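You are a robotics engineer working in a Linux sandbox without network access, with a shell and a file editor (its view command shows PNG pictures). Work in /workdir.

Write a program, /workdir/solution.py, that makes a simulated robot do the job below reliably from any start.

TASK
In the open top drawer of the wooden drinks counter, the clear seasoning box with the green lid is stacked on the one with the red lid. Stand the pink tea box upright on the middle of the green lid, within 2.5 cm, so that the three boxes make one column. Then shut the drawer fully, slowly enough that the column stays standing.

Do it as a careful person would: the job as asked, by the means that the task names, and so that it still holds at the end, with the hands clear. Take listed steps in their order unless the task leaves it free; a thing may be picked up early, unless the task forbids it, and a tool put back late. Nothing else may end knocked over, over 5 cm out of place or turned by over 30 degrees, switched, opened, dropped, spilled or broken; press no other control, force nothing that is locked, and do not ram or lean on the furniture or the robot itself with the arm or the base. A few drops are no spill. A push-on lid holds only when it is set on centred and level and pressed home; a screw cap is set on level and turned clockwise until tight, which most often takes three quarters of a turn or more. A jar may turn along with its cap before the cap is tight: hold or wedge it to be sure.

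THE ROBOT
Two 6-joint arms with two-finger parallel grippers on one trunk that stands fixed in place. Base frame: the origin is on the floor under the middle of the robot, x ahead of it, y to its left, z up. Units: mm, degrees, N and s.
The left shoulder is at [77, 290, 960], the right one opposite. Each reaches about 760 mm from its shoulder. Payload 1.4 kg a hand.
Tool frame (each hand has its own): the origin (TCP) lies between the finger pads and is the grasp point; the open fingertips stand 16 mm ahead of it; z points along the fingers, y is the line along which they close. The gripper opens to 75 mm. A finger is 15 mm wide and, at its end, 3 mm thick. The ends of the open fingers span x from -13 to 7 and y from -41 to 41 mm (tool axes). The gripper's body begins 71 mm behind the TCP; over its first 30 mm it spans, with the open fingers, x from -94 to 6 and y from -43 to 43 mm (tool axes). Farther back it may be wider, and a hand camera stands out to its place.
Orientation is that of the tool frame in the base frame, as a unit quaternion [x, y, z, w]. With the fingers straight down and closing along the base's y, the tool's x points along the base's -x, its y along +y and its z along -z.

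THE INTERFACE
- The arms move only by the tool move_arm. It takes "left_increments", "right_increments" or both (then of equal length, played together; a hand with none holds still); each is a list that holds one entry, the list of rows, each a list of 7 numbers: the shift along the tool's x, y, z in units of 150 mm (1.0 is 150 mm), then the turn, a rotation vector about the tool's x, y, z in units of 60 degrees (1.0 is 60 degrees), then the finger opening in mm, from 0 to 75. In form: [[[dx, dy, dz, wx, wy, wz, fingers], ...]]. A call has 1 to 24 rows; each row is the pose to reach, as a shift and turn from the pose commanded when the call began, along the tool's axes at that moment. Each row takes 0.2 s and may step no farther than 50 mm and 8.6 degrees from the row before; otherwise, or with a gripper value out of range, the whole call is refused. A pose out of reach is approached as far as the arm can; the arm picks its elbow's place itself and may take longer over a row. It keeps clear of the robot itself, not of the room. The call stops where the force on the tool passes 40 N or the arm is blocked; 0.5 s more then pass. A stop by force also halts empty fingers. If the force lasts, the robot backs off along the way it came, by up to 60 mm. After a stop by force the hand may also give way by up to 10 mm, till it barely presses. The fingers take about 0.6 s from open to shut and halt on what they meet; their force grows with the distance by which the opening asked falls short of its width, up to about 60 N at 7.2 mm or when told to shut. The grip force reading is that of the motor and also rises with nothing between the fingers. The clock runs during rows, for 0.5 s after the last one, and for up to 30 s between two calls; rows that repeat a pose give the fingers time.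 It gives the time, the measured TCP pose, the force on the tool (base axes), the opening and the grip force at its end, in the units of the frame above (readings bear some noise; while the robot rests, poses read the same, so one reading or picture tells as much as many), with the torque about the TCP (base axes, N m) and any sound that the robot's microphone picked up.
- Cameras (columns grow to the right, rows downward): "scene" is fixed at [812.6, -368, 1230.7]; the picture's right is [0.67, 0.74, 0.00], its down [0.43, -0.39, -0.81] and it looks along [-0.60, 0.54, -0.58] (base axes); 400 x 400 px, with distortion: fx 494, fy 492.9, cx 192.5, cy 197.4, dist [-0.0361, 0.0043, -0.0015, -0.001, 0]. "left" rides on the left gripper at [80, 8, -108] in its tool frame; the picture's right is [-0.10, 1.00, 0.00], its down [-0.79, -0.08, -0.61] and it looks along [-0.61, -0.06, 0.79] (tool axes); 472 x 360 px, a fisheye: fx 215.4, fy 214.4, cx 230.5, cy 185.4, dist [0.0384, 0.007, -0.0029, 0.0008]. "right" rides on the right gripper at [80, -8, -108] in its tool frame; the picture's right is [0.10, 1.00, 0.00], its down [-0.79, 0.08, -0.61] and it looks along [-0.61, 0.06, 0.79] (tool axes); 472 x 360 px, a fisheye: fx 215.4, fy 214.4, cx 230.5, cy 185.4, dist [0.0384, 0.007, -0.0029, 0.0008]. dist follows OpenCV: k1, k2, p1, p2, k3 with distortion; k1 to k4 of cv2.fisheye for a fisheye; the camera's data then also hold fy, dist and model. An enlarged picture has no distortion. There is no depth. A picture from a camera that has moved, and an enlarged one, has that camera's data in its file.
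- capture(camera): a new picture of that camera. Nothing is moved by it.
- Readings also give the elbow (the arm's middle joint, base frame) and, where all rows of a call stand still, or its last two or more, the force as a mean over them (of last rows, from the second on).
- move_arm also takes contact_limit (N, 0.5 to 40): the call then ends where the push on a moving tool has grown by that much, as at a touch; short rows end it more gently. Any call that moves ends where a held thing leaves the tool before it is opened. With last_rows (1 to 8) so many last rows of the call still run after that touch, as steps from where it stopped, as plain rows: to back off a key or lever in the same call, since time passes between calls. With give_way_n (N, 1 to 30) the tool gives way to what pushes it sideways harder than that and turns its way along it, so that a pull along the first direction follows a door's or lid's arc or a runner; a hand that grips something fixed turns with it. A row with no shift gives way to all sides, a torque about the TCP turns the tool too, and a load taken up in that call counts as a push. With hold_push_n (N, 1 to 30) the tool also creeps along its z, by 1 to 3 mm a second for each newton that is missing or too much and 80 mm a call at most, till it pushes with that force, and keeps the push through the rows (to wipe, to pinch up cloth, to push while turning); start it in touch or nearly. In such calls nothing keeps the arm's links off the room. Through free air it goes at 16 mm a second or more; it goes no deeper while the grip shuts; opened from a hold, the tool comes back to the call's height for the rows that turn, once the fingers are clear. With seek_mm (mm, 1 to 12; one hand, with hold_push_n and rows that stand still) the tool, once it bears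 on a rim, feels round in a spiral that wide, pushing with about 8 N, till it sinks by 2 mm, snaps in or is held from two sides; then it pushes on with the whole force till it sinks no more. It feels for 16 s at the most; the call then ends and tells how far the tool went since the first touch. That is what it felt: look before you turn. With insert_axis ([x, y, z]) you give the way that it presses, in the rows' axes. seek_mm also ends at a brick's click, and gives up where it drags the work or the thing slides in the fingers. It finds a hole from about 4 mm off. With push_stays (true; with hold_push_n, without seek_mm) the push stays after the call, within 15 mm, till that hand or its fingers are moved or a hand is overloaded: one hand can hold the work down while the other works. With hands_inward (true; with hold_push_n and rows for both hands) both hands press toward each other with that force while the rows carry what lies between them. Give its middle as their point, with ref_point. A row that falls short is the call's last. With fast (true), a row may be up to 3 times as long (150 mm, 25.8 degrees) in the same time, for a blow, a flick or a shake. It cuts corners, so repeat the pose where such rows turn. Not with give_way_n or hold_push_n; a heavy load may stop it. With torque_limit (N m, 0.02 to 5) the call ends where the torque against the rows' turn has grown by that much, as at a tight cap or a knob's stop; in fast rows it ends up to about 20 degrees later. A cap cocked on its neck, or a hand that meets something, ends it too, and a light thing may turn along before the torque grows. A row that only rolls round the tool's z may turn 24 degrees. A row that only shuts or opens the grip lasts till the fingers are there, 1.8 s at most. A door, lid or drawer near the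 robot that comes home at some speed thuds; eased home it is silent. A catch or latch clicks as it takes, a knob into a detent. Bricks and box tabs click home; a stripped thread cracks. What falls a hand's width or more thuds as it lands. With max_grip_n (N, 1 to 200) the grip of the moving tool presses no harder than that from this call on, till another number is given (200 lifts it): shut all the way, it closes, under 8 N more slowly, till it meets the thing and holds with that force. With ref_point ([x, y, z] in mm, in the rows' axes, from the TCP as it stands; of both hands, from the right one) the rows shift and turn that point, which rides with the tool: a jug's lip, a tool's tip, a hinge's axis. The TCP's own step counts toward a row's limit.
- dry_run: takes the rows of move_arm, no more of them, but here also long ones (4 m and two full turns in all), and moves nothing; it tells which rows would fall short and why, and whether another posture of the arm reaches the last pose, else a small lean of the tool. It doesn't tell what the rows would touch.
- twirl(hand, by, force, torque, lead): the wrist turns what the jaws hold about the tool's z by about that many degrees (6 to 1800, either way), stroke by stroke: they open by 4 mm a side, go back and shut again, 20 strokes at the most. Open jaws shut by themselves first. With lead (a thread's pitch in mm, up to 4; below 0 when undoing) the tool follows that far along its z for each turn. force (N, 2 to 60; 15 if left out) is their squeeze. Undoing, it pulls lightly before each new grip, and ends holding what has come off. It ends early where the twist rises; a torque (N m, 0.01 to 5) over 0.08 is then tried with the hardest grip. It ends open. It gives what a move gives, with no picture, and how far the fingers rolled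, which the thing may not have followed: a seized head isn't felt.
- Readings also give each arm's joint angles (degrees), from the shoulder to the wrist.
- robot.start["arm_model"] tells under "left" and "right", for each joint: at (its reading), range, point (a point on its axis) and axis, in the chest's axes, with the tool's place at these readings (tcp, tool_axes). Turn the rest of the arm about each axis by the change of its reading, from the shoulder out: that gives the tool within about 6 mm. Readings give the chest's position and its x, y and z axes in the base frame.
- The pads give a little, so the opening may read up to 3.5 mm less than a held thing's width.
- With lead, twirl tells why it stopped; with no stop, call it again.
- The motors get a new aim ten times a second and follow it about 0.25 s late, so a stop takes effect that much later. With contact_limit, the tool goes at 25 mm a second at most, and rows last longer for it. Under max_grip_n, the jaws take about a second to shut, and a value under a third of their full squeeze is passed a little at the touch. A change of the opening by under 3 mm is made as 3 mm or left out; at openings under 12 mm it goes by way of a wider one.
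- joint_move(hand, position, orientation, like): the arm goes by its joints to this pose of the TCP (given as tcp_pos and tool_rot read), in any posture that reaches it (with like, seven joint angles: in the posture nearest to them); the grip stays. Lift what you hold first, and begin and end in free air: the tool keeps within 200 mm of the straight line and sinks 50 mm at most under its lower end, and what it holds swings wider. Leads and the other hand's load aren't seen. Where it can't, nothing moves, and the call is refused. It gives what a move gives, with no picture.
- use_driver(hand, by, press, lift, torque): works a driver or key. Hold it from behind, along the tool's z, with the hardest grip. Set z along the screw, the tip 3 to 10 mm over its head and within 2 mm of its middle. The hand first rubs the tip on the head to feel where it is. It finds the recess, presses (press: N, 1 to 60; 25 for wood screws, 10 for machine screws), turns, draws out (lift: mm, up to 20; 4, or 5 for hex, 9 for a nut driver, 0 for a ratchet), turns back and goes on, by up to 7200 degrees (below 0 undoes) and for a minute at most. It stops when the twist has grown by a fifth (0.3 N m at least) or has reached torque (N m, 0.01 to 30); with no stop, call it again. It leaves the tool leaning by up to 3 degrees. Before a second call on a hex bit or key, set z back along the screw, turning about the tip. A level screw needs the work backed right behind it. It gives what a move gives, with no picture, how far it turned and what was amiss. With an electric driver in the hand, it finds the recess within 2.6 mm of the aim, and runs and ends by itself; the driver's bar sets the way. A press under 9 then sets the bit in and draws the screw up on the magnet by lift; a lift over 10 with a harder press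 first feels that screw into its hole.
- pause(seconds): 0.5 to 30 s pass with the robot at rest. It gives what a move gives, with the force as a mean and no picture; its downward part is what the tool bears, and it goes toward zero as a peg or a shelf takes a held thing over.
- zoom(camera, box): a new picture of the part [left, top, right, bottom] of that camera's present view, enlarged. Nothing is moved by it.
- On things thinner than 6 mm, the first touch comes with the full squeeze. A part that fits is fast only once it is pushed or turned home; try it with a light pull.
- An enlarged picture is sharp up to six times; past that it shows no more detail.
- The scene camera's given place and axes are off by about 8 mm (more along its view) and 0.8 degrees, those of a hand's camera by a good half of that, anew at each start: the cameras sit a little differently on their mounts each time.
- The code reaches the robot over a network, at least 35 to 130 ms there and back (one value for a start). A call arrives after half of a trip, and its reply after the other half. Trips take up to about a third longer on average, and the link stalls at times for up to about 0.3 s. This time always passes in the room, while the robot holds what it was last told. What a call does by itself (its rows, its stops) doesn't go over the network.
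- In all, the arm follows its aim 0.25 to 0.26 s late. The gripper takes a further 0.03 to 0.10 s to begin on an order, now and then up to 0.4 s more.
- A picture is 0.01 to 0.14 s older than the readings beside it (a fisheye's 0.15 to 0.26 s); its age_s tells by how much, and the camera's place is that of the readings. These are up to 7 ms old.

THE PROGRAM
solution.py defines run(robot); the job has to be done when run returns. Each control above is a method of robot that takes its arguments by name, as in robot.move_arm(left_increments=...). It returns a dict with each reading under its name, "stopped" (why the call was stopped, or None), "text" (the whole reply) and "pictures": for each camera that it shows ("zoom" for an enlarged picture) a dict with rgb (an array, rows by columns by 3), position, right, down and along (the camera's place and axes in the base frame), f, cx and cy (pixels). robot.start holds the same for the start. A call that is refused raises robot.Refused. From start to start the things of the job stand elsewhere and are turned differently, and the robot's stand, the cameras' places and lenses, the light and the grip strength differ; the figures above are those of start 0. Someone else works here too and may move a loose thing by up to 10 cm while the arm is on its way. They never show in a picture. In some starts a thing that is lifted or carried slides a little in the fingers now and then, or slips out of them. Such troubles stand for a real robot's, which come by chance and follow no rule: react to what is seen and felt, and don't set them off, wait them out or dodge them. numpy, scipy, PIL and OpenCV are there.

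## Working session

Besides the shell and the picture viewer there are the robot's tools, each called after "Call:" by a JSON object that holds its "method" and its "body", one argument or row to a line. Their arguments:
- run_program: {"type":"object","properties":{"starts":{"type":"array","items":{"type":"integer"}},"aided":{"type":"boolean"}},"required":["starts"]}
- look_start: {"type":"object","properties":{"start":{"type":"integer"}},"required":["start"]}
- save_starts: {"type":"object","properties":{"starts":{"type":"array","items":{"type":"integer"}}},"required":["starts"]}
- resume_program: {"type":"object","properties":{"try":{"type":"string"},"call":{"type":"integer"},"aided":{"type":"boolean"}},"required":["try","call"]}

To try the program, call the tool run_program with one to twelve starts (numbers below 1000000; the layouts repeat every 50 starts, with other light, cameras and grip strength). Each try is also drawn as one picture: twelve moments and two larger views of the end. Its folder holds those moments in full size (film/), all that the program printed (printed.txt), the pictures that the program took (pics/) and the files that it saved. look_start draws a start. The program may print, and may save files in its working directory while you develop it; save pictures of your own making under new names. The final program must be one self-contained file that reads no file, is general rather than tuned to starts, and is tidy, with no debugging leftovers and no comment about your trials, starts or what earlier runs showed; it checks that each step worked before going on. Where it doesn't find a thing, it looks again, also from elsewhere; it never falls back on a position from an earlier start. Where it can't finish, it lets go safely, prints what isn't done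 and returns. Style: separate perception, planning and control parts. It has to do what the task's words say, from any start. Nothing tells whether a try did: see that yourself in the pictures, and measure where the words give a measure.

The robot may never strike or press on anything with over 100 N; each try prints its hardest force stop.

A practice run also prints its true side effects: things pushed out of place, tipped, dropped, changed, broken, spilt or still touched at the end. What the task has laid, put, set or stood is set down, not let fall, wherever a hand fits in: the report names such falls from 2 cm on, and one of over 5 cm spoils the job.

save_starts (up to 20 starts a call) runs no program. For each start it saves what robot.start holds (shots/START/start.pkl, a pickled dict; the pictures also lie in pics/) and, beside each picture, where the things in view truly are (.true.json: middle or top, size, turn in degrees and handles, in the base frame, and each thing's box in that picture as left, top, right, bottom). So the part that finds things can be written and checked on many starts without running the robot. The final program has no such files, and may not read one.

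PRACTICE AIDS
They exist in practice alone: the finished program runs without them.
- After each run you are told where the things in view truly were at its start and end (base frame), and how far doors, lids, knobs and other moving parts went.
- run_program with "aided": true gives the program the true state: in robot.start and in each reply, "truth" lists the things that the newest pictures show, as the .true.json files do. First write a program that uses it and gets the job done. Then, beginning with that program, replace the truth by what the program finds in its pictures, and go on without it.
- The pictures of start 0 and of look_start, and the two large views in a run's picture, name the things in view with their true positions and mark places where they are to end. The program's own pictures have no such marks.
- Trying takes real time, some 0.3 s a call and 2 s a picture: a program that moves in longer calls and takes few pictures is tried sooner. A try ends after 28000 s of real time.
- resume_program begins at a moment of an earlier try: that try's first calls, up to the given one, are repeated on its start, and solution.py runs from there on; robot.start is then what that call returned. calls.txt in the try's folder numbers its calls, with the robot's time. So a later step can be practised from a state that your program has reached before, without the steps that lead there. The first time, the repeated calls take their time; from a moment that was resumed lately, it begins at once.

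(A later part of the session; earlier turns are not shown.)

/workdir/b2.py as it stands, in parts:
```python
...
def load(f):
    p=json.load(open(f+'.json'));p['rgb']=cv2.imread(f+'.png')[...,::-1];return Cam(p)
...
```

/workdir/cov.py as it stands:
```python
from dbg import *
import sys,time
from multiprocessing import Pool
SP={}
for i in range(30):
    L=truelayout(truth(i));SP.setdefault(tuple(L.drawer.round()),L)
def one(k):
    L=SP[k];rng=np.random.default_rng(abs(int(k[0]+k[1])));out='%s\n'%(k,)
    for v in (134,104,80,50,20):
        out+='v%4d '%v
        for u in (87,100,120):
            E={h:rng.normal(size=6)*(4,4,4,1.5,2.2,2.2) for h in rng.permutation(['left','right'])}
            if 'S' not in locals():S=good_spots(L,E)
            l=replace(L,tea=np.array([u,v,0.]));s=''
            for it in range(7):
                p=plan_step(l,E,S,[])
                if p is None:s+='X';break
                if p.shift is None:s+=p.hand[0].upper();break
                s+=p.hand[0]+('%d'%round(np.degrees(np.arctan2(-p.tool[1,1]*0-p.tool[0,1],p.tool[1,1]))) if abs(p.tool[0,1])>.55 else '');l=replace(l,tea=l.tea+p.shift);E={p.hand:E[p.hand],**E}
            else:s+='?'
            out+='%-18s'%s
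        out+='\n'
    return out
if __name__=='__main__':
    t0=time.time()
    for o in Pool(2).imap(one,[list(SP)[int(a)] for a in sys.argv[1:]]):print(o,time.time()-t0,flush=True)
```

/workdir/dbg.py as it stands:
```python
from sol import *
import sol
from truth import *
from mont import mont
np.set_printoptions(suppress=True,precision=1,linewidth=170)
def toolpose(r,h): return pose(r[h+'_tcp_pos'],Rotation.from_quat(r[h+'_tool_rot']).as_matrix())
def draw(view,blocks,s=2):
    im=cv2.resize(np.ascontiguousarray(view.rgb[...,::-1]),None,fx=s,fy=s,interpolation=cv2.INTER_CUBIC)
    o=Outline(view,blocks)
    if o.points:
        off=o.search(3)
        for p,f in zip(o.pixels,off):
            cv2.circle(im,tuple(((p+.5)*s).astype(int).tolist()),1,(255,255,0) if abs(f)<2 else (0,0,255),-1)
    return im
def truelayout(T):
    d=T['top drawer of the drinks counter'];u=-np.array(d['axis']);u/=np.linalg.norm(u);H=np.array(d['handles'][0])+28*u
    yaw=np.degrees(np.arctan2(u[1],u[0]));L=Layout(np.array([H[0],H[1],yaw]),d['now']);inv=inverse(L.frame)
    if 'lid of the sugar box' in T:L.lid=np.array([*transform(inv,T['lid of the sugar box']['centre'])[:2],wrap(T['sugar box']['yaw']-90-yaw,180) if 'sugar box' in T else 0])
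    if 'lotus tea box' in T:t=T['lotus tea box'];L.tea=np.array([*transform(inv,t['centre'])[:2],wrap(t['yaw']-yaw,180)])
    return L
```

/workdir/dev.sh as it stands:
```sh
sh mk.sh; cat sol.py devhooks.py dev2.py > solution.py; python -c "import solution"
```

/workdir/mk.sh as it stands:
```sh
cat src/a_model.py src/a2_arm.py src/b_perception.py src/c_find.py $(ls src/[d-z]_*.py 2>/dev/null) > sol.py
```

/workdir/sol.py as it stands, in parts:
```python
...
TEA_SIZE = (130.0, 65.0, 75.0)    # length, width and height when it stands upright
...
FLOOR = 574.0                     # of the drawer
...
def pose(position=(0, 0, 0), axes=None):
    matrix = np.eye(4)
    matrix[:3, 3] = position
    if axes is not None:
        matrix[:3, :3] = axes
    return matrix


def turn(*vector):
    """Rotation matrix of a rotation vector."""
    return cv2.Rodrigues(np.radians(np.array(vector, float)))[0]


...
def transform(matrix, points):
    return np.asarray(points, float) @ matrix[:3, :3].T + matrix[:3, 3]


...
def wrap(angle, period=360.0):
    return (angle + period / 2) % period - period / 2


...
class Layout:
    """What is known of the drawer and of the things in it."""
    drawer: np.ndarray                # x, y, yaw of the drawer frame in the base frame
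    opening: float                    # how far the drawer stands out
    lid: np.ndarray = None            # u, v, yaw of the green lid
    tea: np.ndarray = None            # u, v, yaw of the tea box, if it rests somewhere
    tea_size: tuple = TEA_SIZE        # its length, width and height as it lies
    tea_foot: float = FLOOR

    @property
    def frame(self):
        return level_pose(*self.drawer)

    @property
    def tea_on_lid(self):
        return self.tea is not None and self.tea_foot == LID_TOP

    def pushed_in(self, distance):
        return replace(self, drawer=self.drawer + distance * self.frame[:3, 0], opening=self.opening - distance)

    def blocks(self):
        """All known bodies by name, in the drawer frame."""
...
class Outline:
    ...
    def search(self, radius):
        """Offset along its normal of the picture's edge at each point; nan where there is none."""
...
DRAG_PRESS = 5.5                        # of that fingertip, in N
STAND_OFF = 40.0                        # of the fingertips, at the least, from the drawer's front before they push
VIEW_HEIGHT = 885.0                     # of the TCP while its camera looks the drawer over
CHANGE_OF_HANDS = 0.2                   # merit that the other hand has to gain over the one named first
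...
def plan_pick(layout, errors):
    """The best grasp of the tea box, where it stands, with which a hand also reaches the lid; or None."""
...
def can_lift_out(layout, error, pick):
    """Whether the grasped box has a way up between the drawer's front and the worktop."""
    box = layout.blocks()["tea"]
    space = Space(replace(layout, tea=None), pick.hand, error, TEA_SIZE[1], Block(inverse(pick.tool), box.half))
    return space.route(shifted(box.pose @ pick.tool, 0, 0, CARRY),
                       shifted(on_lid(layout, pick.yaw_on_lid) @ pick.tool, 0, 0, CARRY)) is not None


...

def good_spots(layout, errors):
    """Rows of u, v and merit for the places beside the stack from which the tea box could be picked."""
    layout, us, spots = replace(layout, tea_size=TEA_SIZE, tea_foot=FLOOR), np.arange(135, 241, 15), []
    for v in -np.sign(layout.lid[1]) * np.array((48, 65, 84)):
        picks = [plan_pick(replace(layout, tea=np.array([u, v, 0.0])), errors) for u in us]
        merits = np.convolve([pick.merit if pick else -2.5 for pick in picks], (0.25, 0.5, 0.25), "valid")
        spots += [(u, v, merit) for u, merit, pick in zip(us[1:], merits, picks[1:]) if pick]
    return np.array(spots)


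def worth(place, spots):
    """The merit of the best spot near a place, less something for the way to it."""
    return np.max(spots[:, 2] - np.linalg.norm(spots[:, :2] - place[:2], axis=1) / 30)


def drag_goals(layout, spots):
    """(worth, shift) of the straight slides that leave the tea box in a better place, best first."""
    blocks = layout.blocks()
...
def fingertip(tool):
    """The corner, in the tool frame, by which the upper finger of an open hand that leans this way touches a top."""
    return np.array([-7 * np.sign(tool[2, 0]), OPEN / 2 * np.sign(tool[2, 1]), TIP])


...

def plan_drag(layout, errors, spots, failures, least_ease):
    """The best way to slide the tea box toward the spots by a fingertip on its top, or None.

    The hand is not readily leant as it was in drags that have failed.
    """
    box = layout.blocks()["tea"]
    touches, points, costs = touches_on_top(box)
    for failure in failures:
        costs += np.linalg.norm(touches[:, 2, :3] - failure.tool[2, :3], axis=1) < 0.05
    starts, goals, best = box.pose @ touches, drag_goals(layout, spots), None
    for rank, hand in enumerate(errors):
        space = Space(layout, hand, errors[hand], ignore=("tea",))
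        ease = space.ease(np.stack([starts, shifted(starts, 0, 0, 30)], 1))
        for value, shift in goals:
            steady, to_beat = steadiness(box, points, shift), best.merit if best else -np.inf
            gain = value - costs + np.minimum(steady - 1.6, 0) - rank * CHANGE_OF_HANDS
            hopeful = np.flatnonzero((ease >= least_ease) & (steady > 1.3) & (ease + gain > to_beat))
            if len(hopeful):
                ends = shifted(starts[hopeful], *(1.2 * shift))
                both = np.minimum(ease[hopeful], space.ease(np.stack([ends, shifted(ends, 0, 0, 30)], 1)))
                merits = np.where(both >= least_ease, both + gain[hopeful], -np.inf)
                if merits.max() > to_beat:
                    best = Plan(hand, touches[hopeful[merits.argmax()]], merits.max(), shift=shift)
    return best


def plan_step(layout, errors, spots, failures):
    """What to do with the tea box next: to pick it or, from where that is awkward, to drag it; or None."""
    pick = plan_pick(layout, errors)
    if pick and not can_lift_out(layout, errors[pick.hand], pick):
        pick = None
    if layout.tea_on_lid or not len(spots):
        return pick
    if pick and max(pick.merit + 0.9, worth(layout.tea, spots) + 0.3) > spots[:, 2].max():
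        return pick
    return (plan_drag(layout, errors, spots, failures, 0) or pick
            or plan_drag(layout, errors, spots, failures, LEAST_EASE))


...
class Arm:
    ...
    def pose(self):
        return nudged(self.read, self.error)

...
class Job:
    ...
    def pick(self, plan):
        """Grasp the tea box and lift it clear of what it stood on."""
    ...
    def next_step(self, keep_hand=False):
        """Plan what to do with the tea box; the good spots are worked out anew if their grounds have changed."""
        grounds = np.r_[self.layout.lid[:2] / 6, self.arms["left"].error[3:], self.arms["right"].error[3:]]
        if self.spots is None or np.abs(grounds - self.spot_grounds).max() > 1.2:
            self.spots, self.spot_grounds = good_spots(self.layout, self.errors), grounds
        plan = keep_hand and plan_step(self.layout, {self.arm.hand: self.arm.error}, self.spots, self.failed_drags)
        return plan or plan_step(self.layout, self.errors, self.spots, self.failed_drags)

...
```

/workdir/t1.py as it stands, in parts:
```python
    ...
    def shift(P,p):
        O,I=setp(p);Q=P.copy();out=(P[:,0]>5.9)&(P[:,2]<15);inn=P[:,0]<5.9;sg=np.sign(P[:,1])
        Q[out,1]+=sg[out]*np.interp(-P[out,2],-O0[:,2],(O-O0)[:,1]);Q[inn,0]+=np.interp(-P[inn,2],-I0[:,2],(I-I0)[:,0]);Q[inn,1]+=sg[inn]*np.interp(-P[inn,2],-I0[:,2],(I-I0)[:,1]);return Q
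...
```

```bash
cd /workdir; cat > g3.py <<'E'
import pickle,sys,numpy as np,time
from sol import *
np.set_printoptions(suppress=True,precision=1,linewidth=200)
def state(run,n):
    L=pickle.load(open('runs/%s/log.pkl'%run,'rb'));c=0;err={};lay=None
    for i,(k,kw,r) in enumerate(L):
        if k=='look':
            if c>n: lay=Layout(**r['layout']);err[r['hand']]=r['error'];break
            if r['doubt']<6 or r['hand'] not in err or True: err[r['hand']]=r['error']
        elif k!='start': c+=1
    return lay,err
if __name__=='__main__':
    lay,err=state('032_start42',165)
    print(lay,err)
    errs={'right':err['right'],'left':err['left']}
    sp=good_spots(lay,errs);print(sp)
    for yaw in(-45,-30,-22,-15,-8,0,8,15,30):
        print('yaw',yaw)
        for v in(48,65,84,100):
            row=[]
            for u in range(150,256,15):
                l=replace(lay,tea=np.array([u,v,yaw],float));p=plan_pick(l,errs)
                row.append('  .   ' if p is None else '%s%4.1f%s'%(p.hand[0],p.merit,' ' if can_lift_out(l,errs[p.hand],p) else 'x'))
            print('  v%3d'%v,' '.join(row))
E
python g3.py
```

```text
Layout(drawer=array([ 441.8, -112.1,   44.9]), opening=np.float64(300.65900896590864), lid=array([132.7, -75.4,   0.1]), tea=array([212.7,  86.5, -21.8]), tea_size=(130.0, 65.0, 75.0), tea_foot=574.0) {'right': array([-9.6,  0. , -1.1, -0. , -1.6,  0. ]), 'left': array([-4.5,  2.2, -4.2,  0.6,  2. ,  0. ])}
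[[150.   48.   -2.3]
 [165.   48.   -1.7]
 [180.   48.   -1.4]
 [195.   48.   -1.1]
 [210.   48.   -0.5]
 [225.   48.   -0.1]
 [150.   65.   -2.3]
 [165.   65.   -1.6]
 [180.   65.   -1.2]
 [195.   65.   -1. ]
 [210.   65.   -0.5]
 [225.   65.   -0.1]
 [150.   84.   -2.3]
 [165.   84.   -1.4]
 [180.   84.   -0.4]
 [195.   84.   -0.1]
 [210.   84.   -0.1]
 [225.   84.   -0.1]]
yaw -45
  v 48 r-0.2  r-0.2    .      .      .      .      .      .   
  v 65 r-1.4  r-3.0    .      .      .      .      .      .   
  v 84 r-2.7    .      .      .      .      .      .      .   
  v100   .      .      .      .      .      .      .      .   
yaw -30
  v 48 r-2.1  r-0.0  r 0.1  r-0.1  r-0.0  r-0.1  r-0.3x r-1.5x
  v 65 r-1.8  r-0.0  r 0.1  r-0.1  r-0.4  r-1.5  r-1.8    .   
  v 84 r-1.8  r-0.1  r-3.2    .      .      .      .      .   
  v100 r-2.7  r-2.7  r-3.3    .      .      .      .      .   
yaw -22
  v 48 r-1.8  r-0.1  r-0.0  r-0.3  r-0.2  r-0.1  r-0.1x r-0.7x
  v 65 r-1.8  r-0.1  r-0.0  r-0.2  r-0.2  r-0.3  r-0.3  r-0.9x
  v 84 r-1.8  r-0.1  r-1.1    .      .      .      .      .   
  v100 r-2.7  r-2.7    .      .      .      .      .      .   
yaw -15
  v 48 r-1.8  r-1.1  r-1.2  r-1.3  r-0.4  r-0.1  r-0.1x r-0.5x
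  v 65 r-1.8  r-1.1  r-1.1  r-1.2  r-0.3  r-0.1  r-0.1x r-0.5x
  v 84 r-1.8  r-1.1  r-0.1  r-0.3  r-1.5  r-1.8  r-2.0    .   
  v100 r-2.7  r-2.7  r-3.4    .      .      .      .      .   
yaw -8
  v 48 r-2.7  r-1.3  r-1.3  r-1.3  r-0.4  r-0.1  r-0.1  r-0.5x
  v 65 r-2.7  r-1.3  r-1.1  r-0.4  r-0.2  r-0.1  r-0.1  r-0.4x
  v 84 r-2.7  r-1.3  r-0.0  r-0.1  r-0.1  r-0.3  r-0.3  r-0.6 
  v100 r-2.7  r-1.9  r-2.8    .      .      .      .      .   
yaw 0
  v 48 r-2.7  r-1.4  r-1.4  r-1.3  r-0.4  r-0.1  r-0.1x r-0.5x
  v 65 r-2.7  r-1.4  r-1.1  r-1.2  r-0.3  r-0.1  r-0.1  r-0.5x
  v 84 r-2.7  r-1.4  r-0.1  r-0.2  r-0.1  r-0.1  r-0.1  r-0.2x
  v100 r-2.7  r-1.4  r-1.0  r-1.2  r-1.3  r-1.5  r-1.5  r-1.6 
yaw 8
  v 48 r-1.8  r-1.1  r-1.2  r-1.3  r-0.4  r-0.2  r-0.3  r-1.0x
  v 65 r-1.8  r-1.1  r-1.2  r-1.3  r-0.4  r-0.1  r-0.1x r-0.6x
  v 84 r-1.8  r-1.1  r-1.1  r-1.2  r-0.3  r-0.1  r-0.1  r-0.5x
  v100   .      .      .    r-1.9  r-0.7  r-0.7  r-0.7  r-0.9x
yaw 15
  v 48 r-1.8  r-1.3  r-1.4  r-0.6  r-1.5  r-1.7  r-1.9    .   
  v 65 r-1.8  r-0.2  r-0.2  r-0.6  r-0.3  r-0.1  r-0.2x r-1.3x
  v 84 r-1.8  r-0.1  r-0.0  r-0.3  r-0.3  r-0.1  r-0.1x r-1.0x
  v100   .      .      .    r-1.9  r-0.7  r-0.7  r-0.7  r-0.9x
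yaw 30
  v 48 r-0.1  r-1.2    .      .      .      .      .      .   
  v 65 r-0.1  r-0.0  r-0.3  r-0.5  r-2.3    .      .      .   
  v 84   .    r-1.2  r-0.2  r-0.0  r-0.1  r-0.5  r-2.6x   .   
  v100   .      .    r-1.7  r-0.3  r-0.2  r-0.2  r-1.4x   .   
```

```bash
cd /workdir; cat > g4.py <<'E'
import glob,re,numpy as np
from sol import *
np.set_printoptions(suppress=True,precision=1,linewidth=200)
num=lambda s:np.array([float(x) for x in re.findall(r'-?\d+\.?\d*(?:e-?\d+)?',s)])
R=[]
for f in sorted(glob.glob('runs/0[123]*/dev.txt')):
    if int(f[5:8])<17: continue
    plan=None;true=None;foll=False
    for l in open(f):
        l=l.replace('np.float64','').replace('array','')
        m=re.match(r'PLAN (\w+) m\S+ z \[(.*?)\] x \[(.*?)\] p \[(.*?)\] shift \[(.*?)\]',l)
        if m:
            z,x,p,s=(num(m.group(i)) for i in(2,3,4,5));z/=np.linalg.norm(z);x/=np.linalg.norm(x)
            T=pose(p,np.c_[x,np.cross(z,x),z]);plan=(transform(T,fingertip(T)),s);t0=true;continue
        if l.startswith('PLAN'): plan=None
        if l.startswith('Trying') or (l.startswith('FOLLOW') and 'True' in l): plan=None
        m=re.search(r'^LOOK.* at \[(.*?)\].*TRUE \(+\[(.*?)\]\), (\S+),',l)
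        if m:
            true=np.r_[num(m.group(2))[:2],float(m.group(3))]
            if plan and num(m.group(1))[2]>870 and t0 is not None and np.linalg.norm((true-t0)[:2])>6:
                if np.linalg.norm((true-t0)[:2]-plan[1][:2])<20:
                    d=plan[1]@turn(0,0,t0[2]);R.append([*plan[0][:2],*d[:2],wrap(true[2]-t0[2],180)])
                plan=None
R=np.array(R);c=R[:,0]*R[:,3]-R[:,1]*R[:,2];print(len(R))
for name,X in(('cross',c[:,None]),('split',np.c_[R[:,0]*R[:,3],-R[:,1]*R[:,2]]),('norm',(c/(50**2+R[:,0]**2+R[:,1]**2))[:,None])):
    k=np.linalg.lstsq(X,R[:,4],rcond=None)[0];print(name,['%.5f'%x for x in k],'rms %.1f of %.1f'%(np.std(R[:,4]-X@k),np.sqrt(np.mean(R[:,4]**2))))
print(np.c_[R,c*0.008][np.argsort(-abs(R[:,4]))[:12]])
E
python g4.py; cat cov4.py | head -60
```

```text
97
cross ['0.00702'] rms 1.8 of 4.7
split ['0.00888', '0.00552'] rms 1.7 of 4.7
norm ['24.13730'] rms 2.0 of 4.7
[[ 39.   21.5  34.2 -43.4 -17.  -19.4]
 [ 13.1  21.5  24.2 -50.  -15.   -9.4]
 [ 13.1  21.5  24.2 -50.  -15.   -9.4]
 [ 26.1  21.5  30.7 -49.  -14.  -15.5]
 [ 52.1  21.5  -0.9 -25.  -13.  -10.3]
 [-25.9  21.5 -10.4 -38.6  12.    9.8]
 [ 26.1  21.5  12.5 -21.7  -8.   -6.7]
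 [-12.9  21.5  -8.9 -26.8   7.    4.3]
 [  0.1  21.5  22.  -43.8  -7.   -3.8]
 [-13.   21.5 -20.  -34.6   7.    7. ]
 [ 12.8  21.5  28.2 -35.1  -7.   -8.5]
 [  0.1  21.5  22.2 -44.   -6.   -3.8]]
from cov import *
def one(k):
    L=SP[k];rng=np.random.default_rng(5);out='%s\n'%(np.array(k),)
    for rep in range(14):
        E={h:rng.normal(size=6)*(4,4,4,1.8,2.5,2.5) for h in ('right','left')}
        res=[]
        for le in (0,-.5):
            P=[(plan_pick(replace(L,tea=np.array([u,v,0.])),E,le),u,v) for u in (150,170,190,210) for v in (50,80)]
            P=[p for p in P if p[0]];b=max(P,key=lambda p:p[0].merit) if P else None
            res.append((len(P),b and (b[0].hand,round(b[0].merit,1),b[1],b[2])))
            if len(P)>3:break
        if res[0][0]<4:out+='   %s R%s L%s\n'%(res,E['right'][3:],E['left'][3:])
    return out
for o in Pool(2).imap(one,list(SP)):print(o.replace('np.float64',''),flush=True)
```

```bash
cd /workdir; cat cov.py | head -30; nproc; cp sol.py sol_v2.py; python - <<'E'
p='src/d_plan.py'; s=open(p).read()
old=s[s.index("def good_spots("):s.index("def worth(")]
new='''def good_spots(layout, errors):
    """Rows of u, v and merit for the places beside the stack from which the tea box could be picked.

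    They are for the box as it is turned now or, if there are none of those, for a box that stands straight.
    """
    layout, us, spots = replace(layout, tea_size=TEA_SIZE, tea_foot=FLOOR), np.arange(135, 241, 15), []
    for yaw in (wrap(layout.tea[2], 180), 0.0):
        for v in -np.sign(layout.lid[1]) * np.array((48, 65, 84)):
            picks = [plan_pick(replace(layout, tea=np.array([u, v, yaw])), errors) for u in us]
            merits = np.convolve([pick.merit if pick else -2.5 for pick in picks], (0.25, 0.5, 0.25), "valid")
            spots += [(u, v, merit) for u, merit, pick in zip(us[1:], merits, picks[1:]) if pick]
        if spots:
            break
    return np.array(spots)


'''
s=s.replace(old,new)
s=s.replace('''def plan_drag(layout, errors, spots, failures, least_ease):''','''def skew_after(layout, points, shift):
    """How far the tea box stands askew once it has been dragged by this shift at each of these points of its top."""
    way = shift @ turn(0, 0, layout.tea[2])
    return np.abs(wrap(layout.tea[2] + DRAG_TURN * np.cross(points, way)[:, 2], 180))


def plan_drag(layout, errors, spots, failures, least_ease):''')
s=s.replace('''            gain = value - costs + np.minimum(steady - 1.6, 0) - rank * CHANGE_OF_HANDS
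''','''            gain = (value - costs + np.minimum(steady - 1.6, 0) - skew_after(layout, points, shift) / 20
                    - rank * CHANGE_OF_HANDS)
''')
s=s.replace('''STAND_OFF = 40.0 ''','''DRAG_TURN = 0.007                       # of the dragged box, per mm of its way and mm of the fingertip's lever
STAND_OFF = 40.0 ''')
open(p,'w').write(s)
p='src/f_job.py'; s=open(p).read()
s=s.replace('''        grounds = np.r_[self.layout.lid[:2] / 6, self.arms["left"].error[3:], self.arms["right"].error[3:]]
''','''        grounds = np.r_[self.layout.lid[:2] / 6, wrap(self.layout.tea[2], 180) / 5,
                        self.arms["left"].error[3:], self.arms["right"].error[3:]]
''')
open(p,'w').write(s)
E
sh mk.sh; awk 'length>120' sol.py
```

```text
from dbg import *
import sys,time
from multiprocessing import Pool
SP={}
for i in range(30):
    L=truelayout(truth(i));SP.setdefault(tuple(L.drawer.round()),L)
def one(k):
    L=SP[k];rng=np.random.default_rng(abs(int(k[0]+k[1])));out='%s\n'%(k,)
    for v in (134,104,80,50,20):
        out+='v%4d '%v
        for u in (87,100,120):
            E={h:rng.normal(size=6)*(4,4,4,1.5,2.2,2.2) for h in rng.permutation(['left','right'])}
            if 'S' not in locals():S=good_spots(L,E)
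            l=replace(L,tea=np.array([u,v,0.]));s=''
            for it in range(7):
                p=plan_step(l,E,S,[])
                if p is None:s+='X';break
                if p.shift is None:s+=p.hand[0].upper();break
                s+=p.hand[0]+('%d'%round(np.degrees(np.arctan2(-p.tool[1,1]*0-p.tool[0,1],p.tool[1,1]))) if abs(p.tool[0,1])>.55 else '');l=replace(l,tea=l.tea+p.shift);E={p.hand:E[p.hand],**E}
            else:s+='?'
            out+='%-18s'%s
        out+='\n'
    return out
if __name__=='__main__':
    t0=time.time()
    for o in Pool(2).imap(one,[list(SP)[int(a)] for a in sys.argv[1:]]):print(o,time.time()-t0,flush=True)
2
```

```bash
cd /workdir; cat > g5.py <<'E'
import sys,time,importlib,numpy as np
from multiprocessing import Pool
S=importlib.import_module(sys.argv[1]);globals().update({k:v for k,v in vars(S).items() if not k.startswith('__')})
STANDS={'A':(585,26),'B':(514,26),'C':(550,62),'D':(514,97),'E':(479,62),'F':(443,97),'G':(479,132)}
def one(c):
    st,u,v,yaw,seed=c;rng=np.random.default_rng(seed)
    L=Layout(np.array([STANDS[st][0]-142.,STANDS[st][1]-139.,45.]),300.,np.array([132.7,-75.4,0]),np.array([u,v,yaw],float))
    E={h:rng.normal(size=6)*(4,4,4,1.3,1.8,1.8) for h in('right','left')};hand='right';changed=False;spots=None;s=''
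    for it in range(16):
        errs={hand:E[hand],**E}
        if spots is None or (sys.argv[1]!='sol_v2' and abs(wrap(L.tea[2]-y0,180))>6): spots=good_spots(L,errs);y0=L.tea[2]
        p=(changed and plan_step(L,{hand:E[hand]},spots,[])) or plan_step(L,errs,spots,[])
        if p is None: s+=' NONE';break
        changed=p.hand!=hand
        if changed: hand=p.hand;s+='>';continue
        if p.shift is None: s+=' %s%.1f'%(p.hand[0].upper(),p.merit);break
        r=transform(p.tool,fingertip(p.tool));d=p.shift@turn(0,0,L.tea[2])
        L=replace(L,tea=L.tea+p.shift+rng.normal(size=3)*(2,2,1.8)+(0,0,.007*np.cross(r,d)[2]));s+=p.hand[0]
    else: s+=' LOOP'
    return '%s %-16s %-24s end %s'%(st,(u,v,yaw),s,L.tea.round().astype(int))
if __name__=='__main__':
    C=[(st,*p,i) for st in sys.argv[2] for i,p in enumerate(eval(sys.argv[3]))]
    for o in Pool(2).imap(one,C):print(o,flush=True)
E
export OMP_NUM_THREADS=1 OPENBLAS_NUM_THREADS=1; P='[(92,120,0),(212,86,-22),(110,100,0),(238,15,-43),(170,90,30),(150,60,-60),(120,70,45),(200,60,85),(140,120,0),(250,110,-10)]'; (python g5.py sol AB "$P" > g5_new.txt 2>&1; python g5.py sol_v2 AB "$P" > g5_old.txt 2>&1) 
```

```text
(no output)
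```

```bash
cd /workdir; pgrep -af g5.py; echo NEW; cat g5_new.txt; echo OLD; cat g5_old.txt
```

```text
NEW
A (92, 120, 0)     >l>rrrr R-0.9            end [146  87 -14]
A (212, 86, -22)   r R0.1                   end [198  78 -20]
A (110, 100, 0)    rrr R0.2                 end [160  87  -9]
A (238, 15, -43)   >ll> R0.1                end [179  49 -41]
A (170, 90, 30)    r R-0.0                  end [167  77  27]
A (150, 60, -60)    R-2.7                   end [150  60 -60]
A (120, 70, 45)     R-2.3                   end [120  70  45]
A (200, 60, 85)    rrrrrrrrrrrrrrrr LOOP    end [166  51  85]
A (140, 120, 0)    >lll>r R-0.4             end [226  81 -12]
A (250, 110, -10)  r R-0.1                  end [225  89  -3]
B (92, 120, 0)     >llll> R0.4              end [150  90  -8]
B (212, 86, -22)   r R0.6                   end [194  84 -21]
B (110, 100, 0)    >lll> R0.8               end [161  81  -8]
B (238, 15, -43)   >ll> R0.8                end [194  49 -37]
B (170, 90, 30)    r R0.8                   end [183  69  18]
B (150, 60, -60)    R-2.7                   end [150  60 -60]
B (120, 70, 45)    >l> R0.8                 end [148  66  39]
B (200, 60, 85)    rr R-2.7                 end [151  45  74]
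B (140, 120, 0)    >l> R0.7                 end [162  88  -4]
B (250, 110, -10)  r R0.4                   end [225  89   0]
OLD
A (92, 120, 0)     >l>r>l>r R-0.8           end [150  85 -11]
A (212, 86, -22)   rrr R-0.0                end [195  84 -22]
A (110, 100, 0)    rrr R0.2                 end [158  80 -10]
A (238, 15, -43)   rr R-0.4                 end [209  36 -42]
A (170, 90, 30)    r R-0.3                  end [196  85  22]
A (150, 60, -60)   >ll> R-3.4               end [175  68 -51]
A (120, 70, 45)     R-2.3                   end [120  70  45]
A (200, 60, 85)    rrrrrrrrrrrrrrrr LOOP    end [181  51  81]
A (140, 120, 0)    >lll>r R-0.4             end [226  81 -12]
A (250, 110, -10)  r R-0.1                  end [225  89  -3]
B (92, 120, 0)     >llll> R0.7              end [153  83 -12]
B (212, 86, -22)    R-1.0                   end [212  86 -22]
B (110, 100, 0)    >ll> R0.6                end [148  89  -7]
B (238, 15, -43)   rr>l> R0.4               end [196  44 -44]
B (170, 90, 30)    r R-0.3                  end [185  87  25]
B (150, 60, -60)   >l> R-2.7                end [163  68 -54]
B (120, 70, 45)    >l> R0.8                 end [142  64  42]
B (200, 60, 85)    rrrrrrrrrrrrrrrr LOOP    end [151  68  69]
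B (140, 120, 0)    >l> R0.7                 end [162  88  -4]
B (250, 110, -10)  r R0.4                   end [225  89   0]
```

```bash
cd /workdir; python - <<'E'
p='src/d_plan.py'; s=open(p).read()
old=s[s.index("def good_spots("):s.index("def worth(")]
new='''def good_spots(layout, errors):
    """Rows of u, v and merit for the places beside the stack from which the tea box could be picked.

    They hold for the box as it is turned now or, if that is far askew, as drags will straighten it.
    """
    layout, us, spots = replace(layout, tea_size=TEA_SIZE, tea_foot=FLOOR), np.arange(135, 241, 15), []
    for yaw in (np.clip(layout.tea_skew, -MOST_SKEW, MOST_SKEW), 0.0):
        for v in -np.sign(layout.lid[1]) * np.array((48, 65, 84)):
            picks = [plan_pick(replace(layout, tea=np.array([u, v, yaw])), errors) for u in us]
            merits = np.convolve([pick.merit if pick else -2.5 for pick in picks], (0.25, 0.5, 0.25), "valid")
            spots += [(u, v, merit) for u, merit, pick in zip(us[1:], merits, picks[1:]) if pick]
        if spots:
            break
    return np.array(spots)


'''
s=s.replace(old,new)
s=s.replace("return np.abs(wrap(layout.tea[2] + DRAG_TURN * np.cross(points, way)[:, 2], 180))","return wrap(layout.tea_skew + DRAG_TURN * np.cross(points, way)[:, 2], 180)")
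s=s.replace("skew_after(layout, points, shift) / 20\n","(skew_after(layout, points, shift) / 25) ** 2\n")
s=s.replace('''    if pick and max(pick.merit + 0.9, worth(layout.tea, spots) + 0.3) > spots[:, 2].max():
''','''    too_skew = max(abs(layout.tea_skew) - MOST_SKEW, 0)
    if pick and max(pick.merit + 0.9, worth(layout.tea, spots) + 0.3 - too_skew / 30) > spots[:, 2].max():
''')
s=s.replace('''STAND_OFF = 40.0 ''','''MOST_SKEW = 30.0                        # of the box against the drawer, beyond which it is worth straightening
STAND_OFF = 40.0 ''')
open(p,'w').write(s)
p='src/f_job.py'; s=open(p).read()
s=s.replace("wrap(self.layout.tea[2], 180) / 5,","np.clip(self.layout.tea_skew, -MOST_SKEW, MOST_SKEW) / 5,")
open(p,'w').write(s)
p='src/a_model.py'; s=open(p).read()
s=s.replace('''    def pushed_in(self''','''    @property
    def tea_skew(self):
        return wrap(self.tea[2], 180)

    def pushed_in(self''')
open(p,'w').write(s)
E
sh mk.sh; awk 'length>120' sol.py; export OMP_NUM_THREADS=1 OPENBLAS_NUM_THREADS=1; P='[(92,120,0),(212,86,-22),(110,100,0),(238,15,-43),(170,90,30),(150,60,-60),(120,70,45),(200,60,85),(140,120,0),(250,110,-10)]'; timeout 560 python g5.py sol AB "$P"
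```

```text
A (92, 120, 0)     >l>rrrr R-0.9            end [146  87 -14]
A (212, 86, -22)   r R0.1                   end [198  78 -20]
A (110, 100, 0)    rrr R0.2                 end [160  87  -9]
A (238, 15, -43)   >ll> R-0.1               end [194  49 -36]
A (170, 90, 30)    r R-0.3                  end [196  85  22]
A (150, 60, -60)   >lll>r R-0.2             end [170  64 -41]
A (120, 70, 45)     R-2.3                   end [120  70  45]
A (200, 60, 85)    rrrrrrrrrrrrrrrr LOOP    end [156  68  66]
A (140, 120, 0)    >lll>r R-0.4             end [226  81 -12]
A (250, 110, -10)  r R-0.1                  end [225  89  -3]
B (92, 120, 0)     >llll> R0.7              end [153  83 -12]
B (212, 86, -22)   r R0.6                   end [194  84 -21]
B (110, 100, 0)    >ll> R0.6                end [148  89  -7]
B (238, 15, -43)   >ll> R0.8                end [194  49 -37]
B (170, 90, 30)    r R0.8                   end [183  69  18]
B (150, 60, -60)   >lll>r R0.4              end [170  64 -41]
B (120, 70, 45)    >l> R0.8                 end [148  66  39]
B (200, 60, 85)    rrrrrr>ll> R0.4          end [185  66  34]
B (140, 120, 0)    >l> R0.7                 end [162  88  -4]
B (250, 110, -10)  r R0.4                   end [225  89   0]
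```

```bash
cd /workdir; sh dev.sh; awk 'length>120' sol.py; echo built
```

```text
built
```

Call:
{"method": "run_program", "body": {
  "starts": [42,92,142,91,90,87],
  "aided": true
}}

```text
start 42: the program ran to its end; ended at 383 s after 200 calls; force stops 0; side effects: none; picture: runs/033_start42/film.png
truly, at the start (base frame, mm): lotus tea box middle [431.0, 42.0, 611.0], turned -135.0 degrees; lid of the sugar box middle [597.0, -68.0, 714.0], turned to -0.0 degrees (shut 0.0, open 110.0); top drawer of the drinks counter middle [585.0, 26.0, 647.0], slid to 300.0 (shut 0.0, open 391.0); bowl of soybeans middle [530.0, 361.0, 868.0], turned 135.0 degrees; sugar box middle [594.0, -71.0, 678.0], turned 135.0 degrees; juice jug middle [397.0, 454.0, 898.0], turned -135.0 degrees; lid of the salt box middle [597.0, -68.0, 642.0], turned to -0.0 degrees (shut 0.0, open 110.0); dessert bowl middle [673.0, 204.0, 866.0], turned 135.0 degrees; salt box middle [594.0, -71.0, 606.0], turned 135.0 degrees
truly, at the end (base frame, mm): lotus tea box middle [814.0, 145.0, 755.0], turned -135.0 degrees; lid of the sugar box middle [810.0, 145.0, 714.0], turned to -0.0 degrees (shut 0.0, open 110.0); top drawer of the drinks counter middle [797.0, 238.0, 647.0], slid to -0.0 (shut 0.0, open 391.0); juice jug middle [397.0, 454.0, 898.0], turned -135.0 degrees; bowl of soybeans middle [530.0, 361.0, 868.0], turned 135.0 degrees
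truly, parts that move: lid of the sugar box turns from 0 (shut) to 110 (open) degrees: -0 at the start, -0 to -0 on the way, -0 at the end; top drawer of the drinks counter slides from 0 (shut) to 391 (open) mm: 300 at the start, -0 to 300.1 on the way, -0 at the end; lid of the salt box turns from 0 (shut) to 110 (open) degrees: -0 at the start, -0 to -0 on the way, -0 at the end; motor switch of the cane press turns from -12 (shut) to 12 (open) degrees: -12 at the start, -12 to -12 on the way, -12 at the end; front roller of the cane press turns from 0 (shut) to 360 (open) degrees: -0 at the start, -0 to -0 on the way, -0 at the end; second door of the drinks counter turns from 0 (shut) to 110 (open) degrees: 0 at the start, 0 to 0 on the way, 0 at the end

start 92: the program ran to its end; ended at 202 s after 69 calls; force stops 0; side effects: none; picture: runs/033_start92/film.png
truly, at the start (base frame, mm): lotus tea box middle [431.0, 42.0, 611.0], turned -135.0 degrees; lid of the sugar box middle [597.0, -68.0, 714.0], turned to -0.0 degrees (shut 0.0, open 110.0); top drawer of the drinks counter middle [585.0, 26.0, 647.0], slid to 300.0 (shut 0.0, open 391.0); sugar box middle [594.0, -71.0, 678.0], turned 135.0 degrees; lid of the salt box middle [597.0, -68.0, 642.0], turned to -0.0 degrees (shut 0.0, open 110.0); salt box middle [594.0, -71.0, 606.0], turned 135.0 degrees; bowl of soybeans middle [530.0, 361.0, 868.0], turned 135.0 degrees; juice jug middle [397.0, 454.0, 898.0], turned -135.0 degrees; dessert bowl middle [673.0, 204.0, 866.0], turned 135.0 degrees
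truly, at the end (base frame, mm): lotus tea box middle [475.0, 50.0, 611.0], turned -147.0 degrees; lid of the sugar box middle [597.0, -67.0, 714.0], turned to -0.0 degrees (shut 0.0, open 110.0); top drawer of the drinks counter middle [585.0, 26.0, 647.0], slid to 300.0 (shut 0.0, open 391.0); juice jug middle [397.0, 454.0, 898.0], turned -135.0 degrees; bowl of soybeans middle [530.0, 361.0, 868.0], turned 135.0 degrees
truly, parts that move: lid of the sugar box turns from 0 (shut) to 110 (open) degrees: -0 at the start, -0 to -0 on the way, -0 at the end; top drawer of the drinks counter slides from 0 (shut) to 391 (open) mm: 300 at the start, 300 to 300 on the way, 300 at the end; lid of the salt box turns from 0 (shut) to 110 (open) degrees: -0 at the start, -0 to -0 on the way, -0 at the end; motor switch of the cane press turns from -12 (shut) to 12 (open) degrees: -12 at the start, -12 to -12 on the way, -12 at the end; front roller of the cane press turns from 0 (shut) to 360 (open) degrees: -0 at the start, -0 to -0 on the way, -0 at the end; second door of the drinks counter turns from 0 (shut) to 110 (open) degrees: 0 at the start, 0 to 0 on the way, 0 at the end
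Not done: standing the tea box on the green lid, shutting the drawer (no hand can get at the tea box).

start 142: the program ran to its end; ended at 49 s after 6 calls; force stops 0; side effects: none; picture: runs/033_start142/film.png
truly, at the start (base frame, mm): lotus tea box middle [431.0, 42.0, 611.0], turned -135.0 degrees; lid of the sugar box middle [597.0, -68.0, 714.0], turned to -0.0 degrees (shut 0.0, open 110.0); top drawer of the drinks counter middle [585.0, 26.0, 647.0], slid to 300.0 (shut 0.0, open 391.0); motor switch of the cane press middle [331.0, 575.0, 1090.0], turned to -12.0 degrees (shut -12.0, open 12.0); juice jug middle [397.0, 454.0, 898.0], turned -135.0 degrees; front roller of the cane press middle [287.0, 726.0, 1080.0], turned to -0.0 degrees (shut 0.0, open 360.0); bowl of soybeans middle [530.0, 361.0, 868.0], turned 135.0 degrees; sugar cane press middle [273.0, 777.0, 1010.0], turned -45.0 degrees; sugar box middle [594.0, -71.0, 678.0], turned 135.0 degrees; lid of the salt box middle [597.0, -68.0, 642.0], turned to -0.0 degrees (shut 0.0, open 110.0); salt box middle [594.0, -71.0, 606.0], turned 135.0 degrees
truly, at the end (base frame, mm): lotus tea box middle [431.0, 42.0, 611.0], turned -135.0 degrees; lid of the sugar box middle [597.0, -68.0, 714.0], turned to -0.0 degrees (shut 0.0, open 110.0); top drawer of the drinks counter middle [585.0, 26.0, 647.0], slid to 300.0 (shut 0.0, open 391.0); juice jug middle [397.0, 454.0, 898.0], turned -135.0 degrees; motor switch of the cane press middle [331.0, 575.0, 1090.0], turned to -12.0 degrees (shut -12.0, open 12.0); bowl of soybeans middle [530.0, 361.0, 868.0], turned 135.0 degrees; front roller of the cane press middle [287.0, 726.0, 1080.0], turned to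 -0.0 degrees (shut 0.0, open 360.0)
truly, parts that move: lid of the sugar box turns from 0 (shut) to 110 (open) degrees: -0 at the start, -0 to -0 on the way, -0 at the end; top drawer of the drinks counter slides from 0 (shut) to 391 (open) mm: 300 at the start, 300 to 300 on the way, 300 at the end; motor switch of the cane press turns from -12 (shut) to 12 (open) degrees: -12 at the start, -12 to -12 on the way, -12 at the end; front roller of the cane press turns from 0 (shut) to 360 (open) degrees: -0 at the start, -0 to -0 on the way, -0 at the end; lid of the salt box turns from 0 (shut) to 110 (open) degrees: -0 at the start, -0 to -0 on the way, -0 at the end
Not done: standing the tea box on the green lid, shutting the drawer (no hand can get at the tea box).

start 91: the program ran to its end; ended at 309 s after 159 calls; force stops 1, the hardest at 40 N; side effects: none; picture: runs/033_start91/film.png
truly, at the start (base frame, mm): lotus tea box middle [465.0, 6.0, 611.0], turned -135.0 degrees; lid of the sugar box middle [597.0, -68.0, 714.0], turned to -0.0 degrees (shut 0.0, open 110.0); top drawer of the drinks counter middle [585.0, 26.0, 647.0], slid to 300.0 (shut 0.0, open 391.0); bowl of soybeans middle [530.0, 361.0, 868.0], turned 135.0 degrees; juice jug middle [397.0, 454.0, 898.0], turned -135.0 degrees; dessert bowl middle [676.0, 201.0, 866.0], turned 135.0 degrees; sugar box middle [594.0, -71.0, 678.0], turned 135.0 degrees
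truly, at the end (base frame, mm): lotus tea box middle [809.0, 144.0, 755.0], turned -143.0 degrees; lid of the sugar box middle [810.0, 146.0, 714.0], turned to -0.0 degrees (shut 0.0, open 110.0); top drawer of the drinks counter middle [797.0, 238.0, 647.0], slid to -0.0 (shut 0.0, open 391.0); juice jug middle [397.0, 454.0, 898.0], turned -135.0 degrees; bowl of soybeans middle [530.0, 361.0, 868.0], turned 135.0 degrees
truly, parts that move: lid of the sugar box turns from 0 (shut) to 110 (open) degrees: -0 at the start, -0 to -0 on the way, -0 at the end; top drawer of the drinks counter slides from 0 (shut) to 391 (open) mm: 300 at the start, -0 to 300 on the way, -0 at the end; lid of the salt box turns from 0 (shut) to 110 (open) degrees: -0 at the start, -0 to -0 on the way, -0 at the end; motor switch of the cane press turns from -12 (shut) to 12 (open) degrees: -12 at the start, -12 to -12 on the way, -12 at the end; front roller of the cane press turns from 0 (shut) to 360 (open) degrees: -0 at the start, -0 to -0 on the way, -0 at the end; second door of the drinks counter turns from 0 (shut) to 110 (open) degrees: 0 at the start, 0 to 0 on the way, 0 at the end
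Trying again: the tea box has been moved.

start 90: the program ran to its end; ended at 420 s after 200 calls; force stops 0; side effects: none; picture: runs/033_start90/film.png
truly, at the start (base frame, mm): lotus tea box middle [370.0, 76.0, 611.0], turned -135.0 degrees; lid of the sugar box middle [526.0, -68.0, 714.0], turned to -0.0 degrees (shut 0.0, open 110.0); top drawer of the drinks counter middle [514.0, 26.0, 647.0], slid to 300.0 (shut 0.0, open 391.0); bowl of soybeans middle [460.0, 361.0, 868.0], turned 135.0 degrees; sugar box middle [523.0, -71.0, 678.0], turned 135.0 degrees; lid of the salt box middle [526.0, -68.0, 642.0], turned to -0.0 degrees (shut 0.0, open 110.0); juice jug middle [326.0, 454.0, 898.0], turned -135.0 degrees; salt box middle [523.0, -71.0, 606.0], turned 135.0 degrees; dessert bowl middle [699.0, 345.0, 866.0], turned 135.0 degrees; dessert spoon middle [572.0, 163.0, 575.0], turned 135.0 degrees; dessert spoon middle [605.0, 201.0, 575.0], turned 135.0 degrees; dessert spoon middle [627.0, 45.0, 575.0], turned 135.0 degrees; takeaway cup middle [792.0, 14.0, 890.0], turned 135.0 degrees; dessert bowl middle [794.0, 250.0, 866.0], turned 135.0 degrees; dessert spoon middle [643.0, 234.0, 575.0], turned 135.0 degrees
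truly, at the end (base frame, mm): lotus tea box middle [742.0, 144.0, 755.0], turned -135.0 degrees; lid of the sugar box middle [739.0, 145.0, 714.0], turned to -0.0 degrees (shut 0.0, open 110.0); top drawer of the drinks counter middle [726.0, 238.0, 647.0], slid to -0.0 (shut 0.0, open 391.0); juice jug middle [326.0, 454.0, 898.0], turned -135.0 degrees; bowl of soybeans middle [460.0, 361.0, 868.0], turned 135.0 degrees
truly, parts that move: lid of the sugar box turns from 0 (shut) to 110 (open) degrees: -0 at the start, -0 to -0 on the way, -0 at the end; top drawer of the drinks counter slides from 0 (shut) to 391 (open) mm: 300 at the start, -0 to 300 on the way, -0 at the end; lid of the salt box turns from 0 (shut) to 110 (open) degrees: -0 at the start, -0 to -0 on the way, -0 at the end; second door of the drinks counter turns from 0 (shut) to 110 (open) degrees: 0 at the start, 0 to 0 on the way, 0 at the end; second drawer of the drinks counter slides from 0 (shut) to 391 (open) mm: 0 at the start, 0 to 0 on the way, 0 at the end; motor switch of the cane press turns from -12 (shut) to 12 (open) degrees: -12 at the start, -12 to -12 on the way, -12 at the end; front roller of the cane press turns from 0 (shut) to 360 (open) degrees: -0 at the start, -0 to -0 on the way, -0 at the end

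start 87: the program ran to its end; ended at 332 s after 138 calls; force stops 0; side effects: none; picture: runs/033_start87/film.png
truly, at the start (base frame, mm): lotus tea box middle [385.0, 37.0, 611.0], turned -135.0 degrees; lid of the sugar box middle [526.0, -68.0, 714.0], turned to -0.0 degrees (shut 0.0, open 110.0); top drawer of the drinks counter middle [514.0, 26.0, 647.0], slid to 300.0 (shut 0.0, open 391.0); bowl of soybeans middle [460.0, 361.0, 868.0], turned 135.0 degrees; sugar box middle [523.0, -71.0, 678.0], turned 135.0 degrees; lid of the salt box middle [526.0, -68.0, 642.0], turned to -0.0 degrees (shut 0.0, open 110.0); juice jug middle [326.0, 454.0, 898.0], turned -135.0 degrees; salt box middle [523.0, -71.0, 606.0], turned 135.0 degrees; dessert spoon middle [572.0, 163.0, 575.0], turned 135.0 degrees; dessert bowl middle [679.0, 325.0, 866.0], turned 135.0 degrees
truly, at the end (base frame, mm): lotus tea box middle [739.0, 142.0, 755.0], turned -134.0 degrees; lid of the sugar box middle [739.0, 145.0, 714.0], turned to -0.0 degrees (shut 0.0, open 110.0); top drawer of the drinks counter middle [726.0, 238.0, 647.0], slid to -0.0 (shut 0.0, open 391.0); juice jug middle [326.0, 454.0, 898.0], turned -135.0 degrees; bowl of soybeans middle [460.0, 361.0, 868.0], turned 135.0 degrees
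truly, parts that move: lid of the sugar box turns from 0 (shut) to 110 (open) degrees: -0 at the start, -0 to -0 on the way, -0 at the end; top drawer of the drinks counter slides from 0 (shut) to 391 (open) mm: 300 at the start, -0 to 300 on the way, -0 at the end; lid of the salt box turns from 0 (shut) to 110 (open) degrees: -0 at the start, -0 to -0 on the way, -0 at the end; second door of the drinks counter turns from 0 (shut) to 110 (open) degrees: 0 at the start, 0 to 0 on the way, 0 at the end; motor switch of the cane press turns from -12 (shut) to 12 (open) degrees: -12 at the start, -12 to -12 on the way, -12 at the end; front roller of the cane press turns from 0 (shut) to 360 (open) degrees: -0 at the start, -0 to -0 on the way, -0 at the end; second drawer of the drinks counter slides from 0 (shut) to 391 (open) mm: 0 at the start, 0 to 0 on the way, 0 at the end
Trying again: the tea box has been moved.
Trying again: the tea box has been moved.
Trying again: the tea box has been moved.
Trying again: the tea box has been moved.
Trying again: the tea box has been moved.
```

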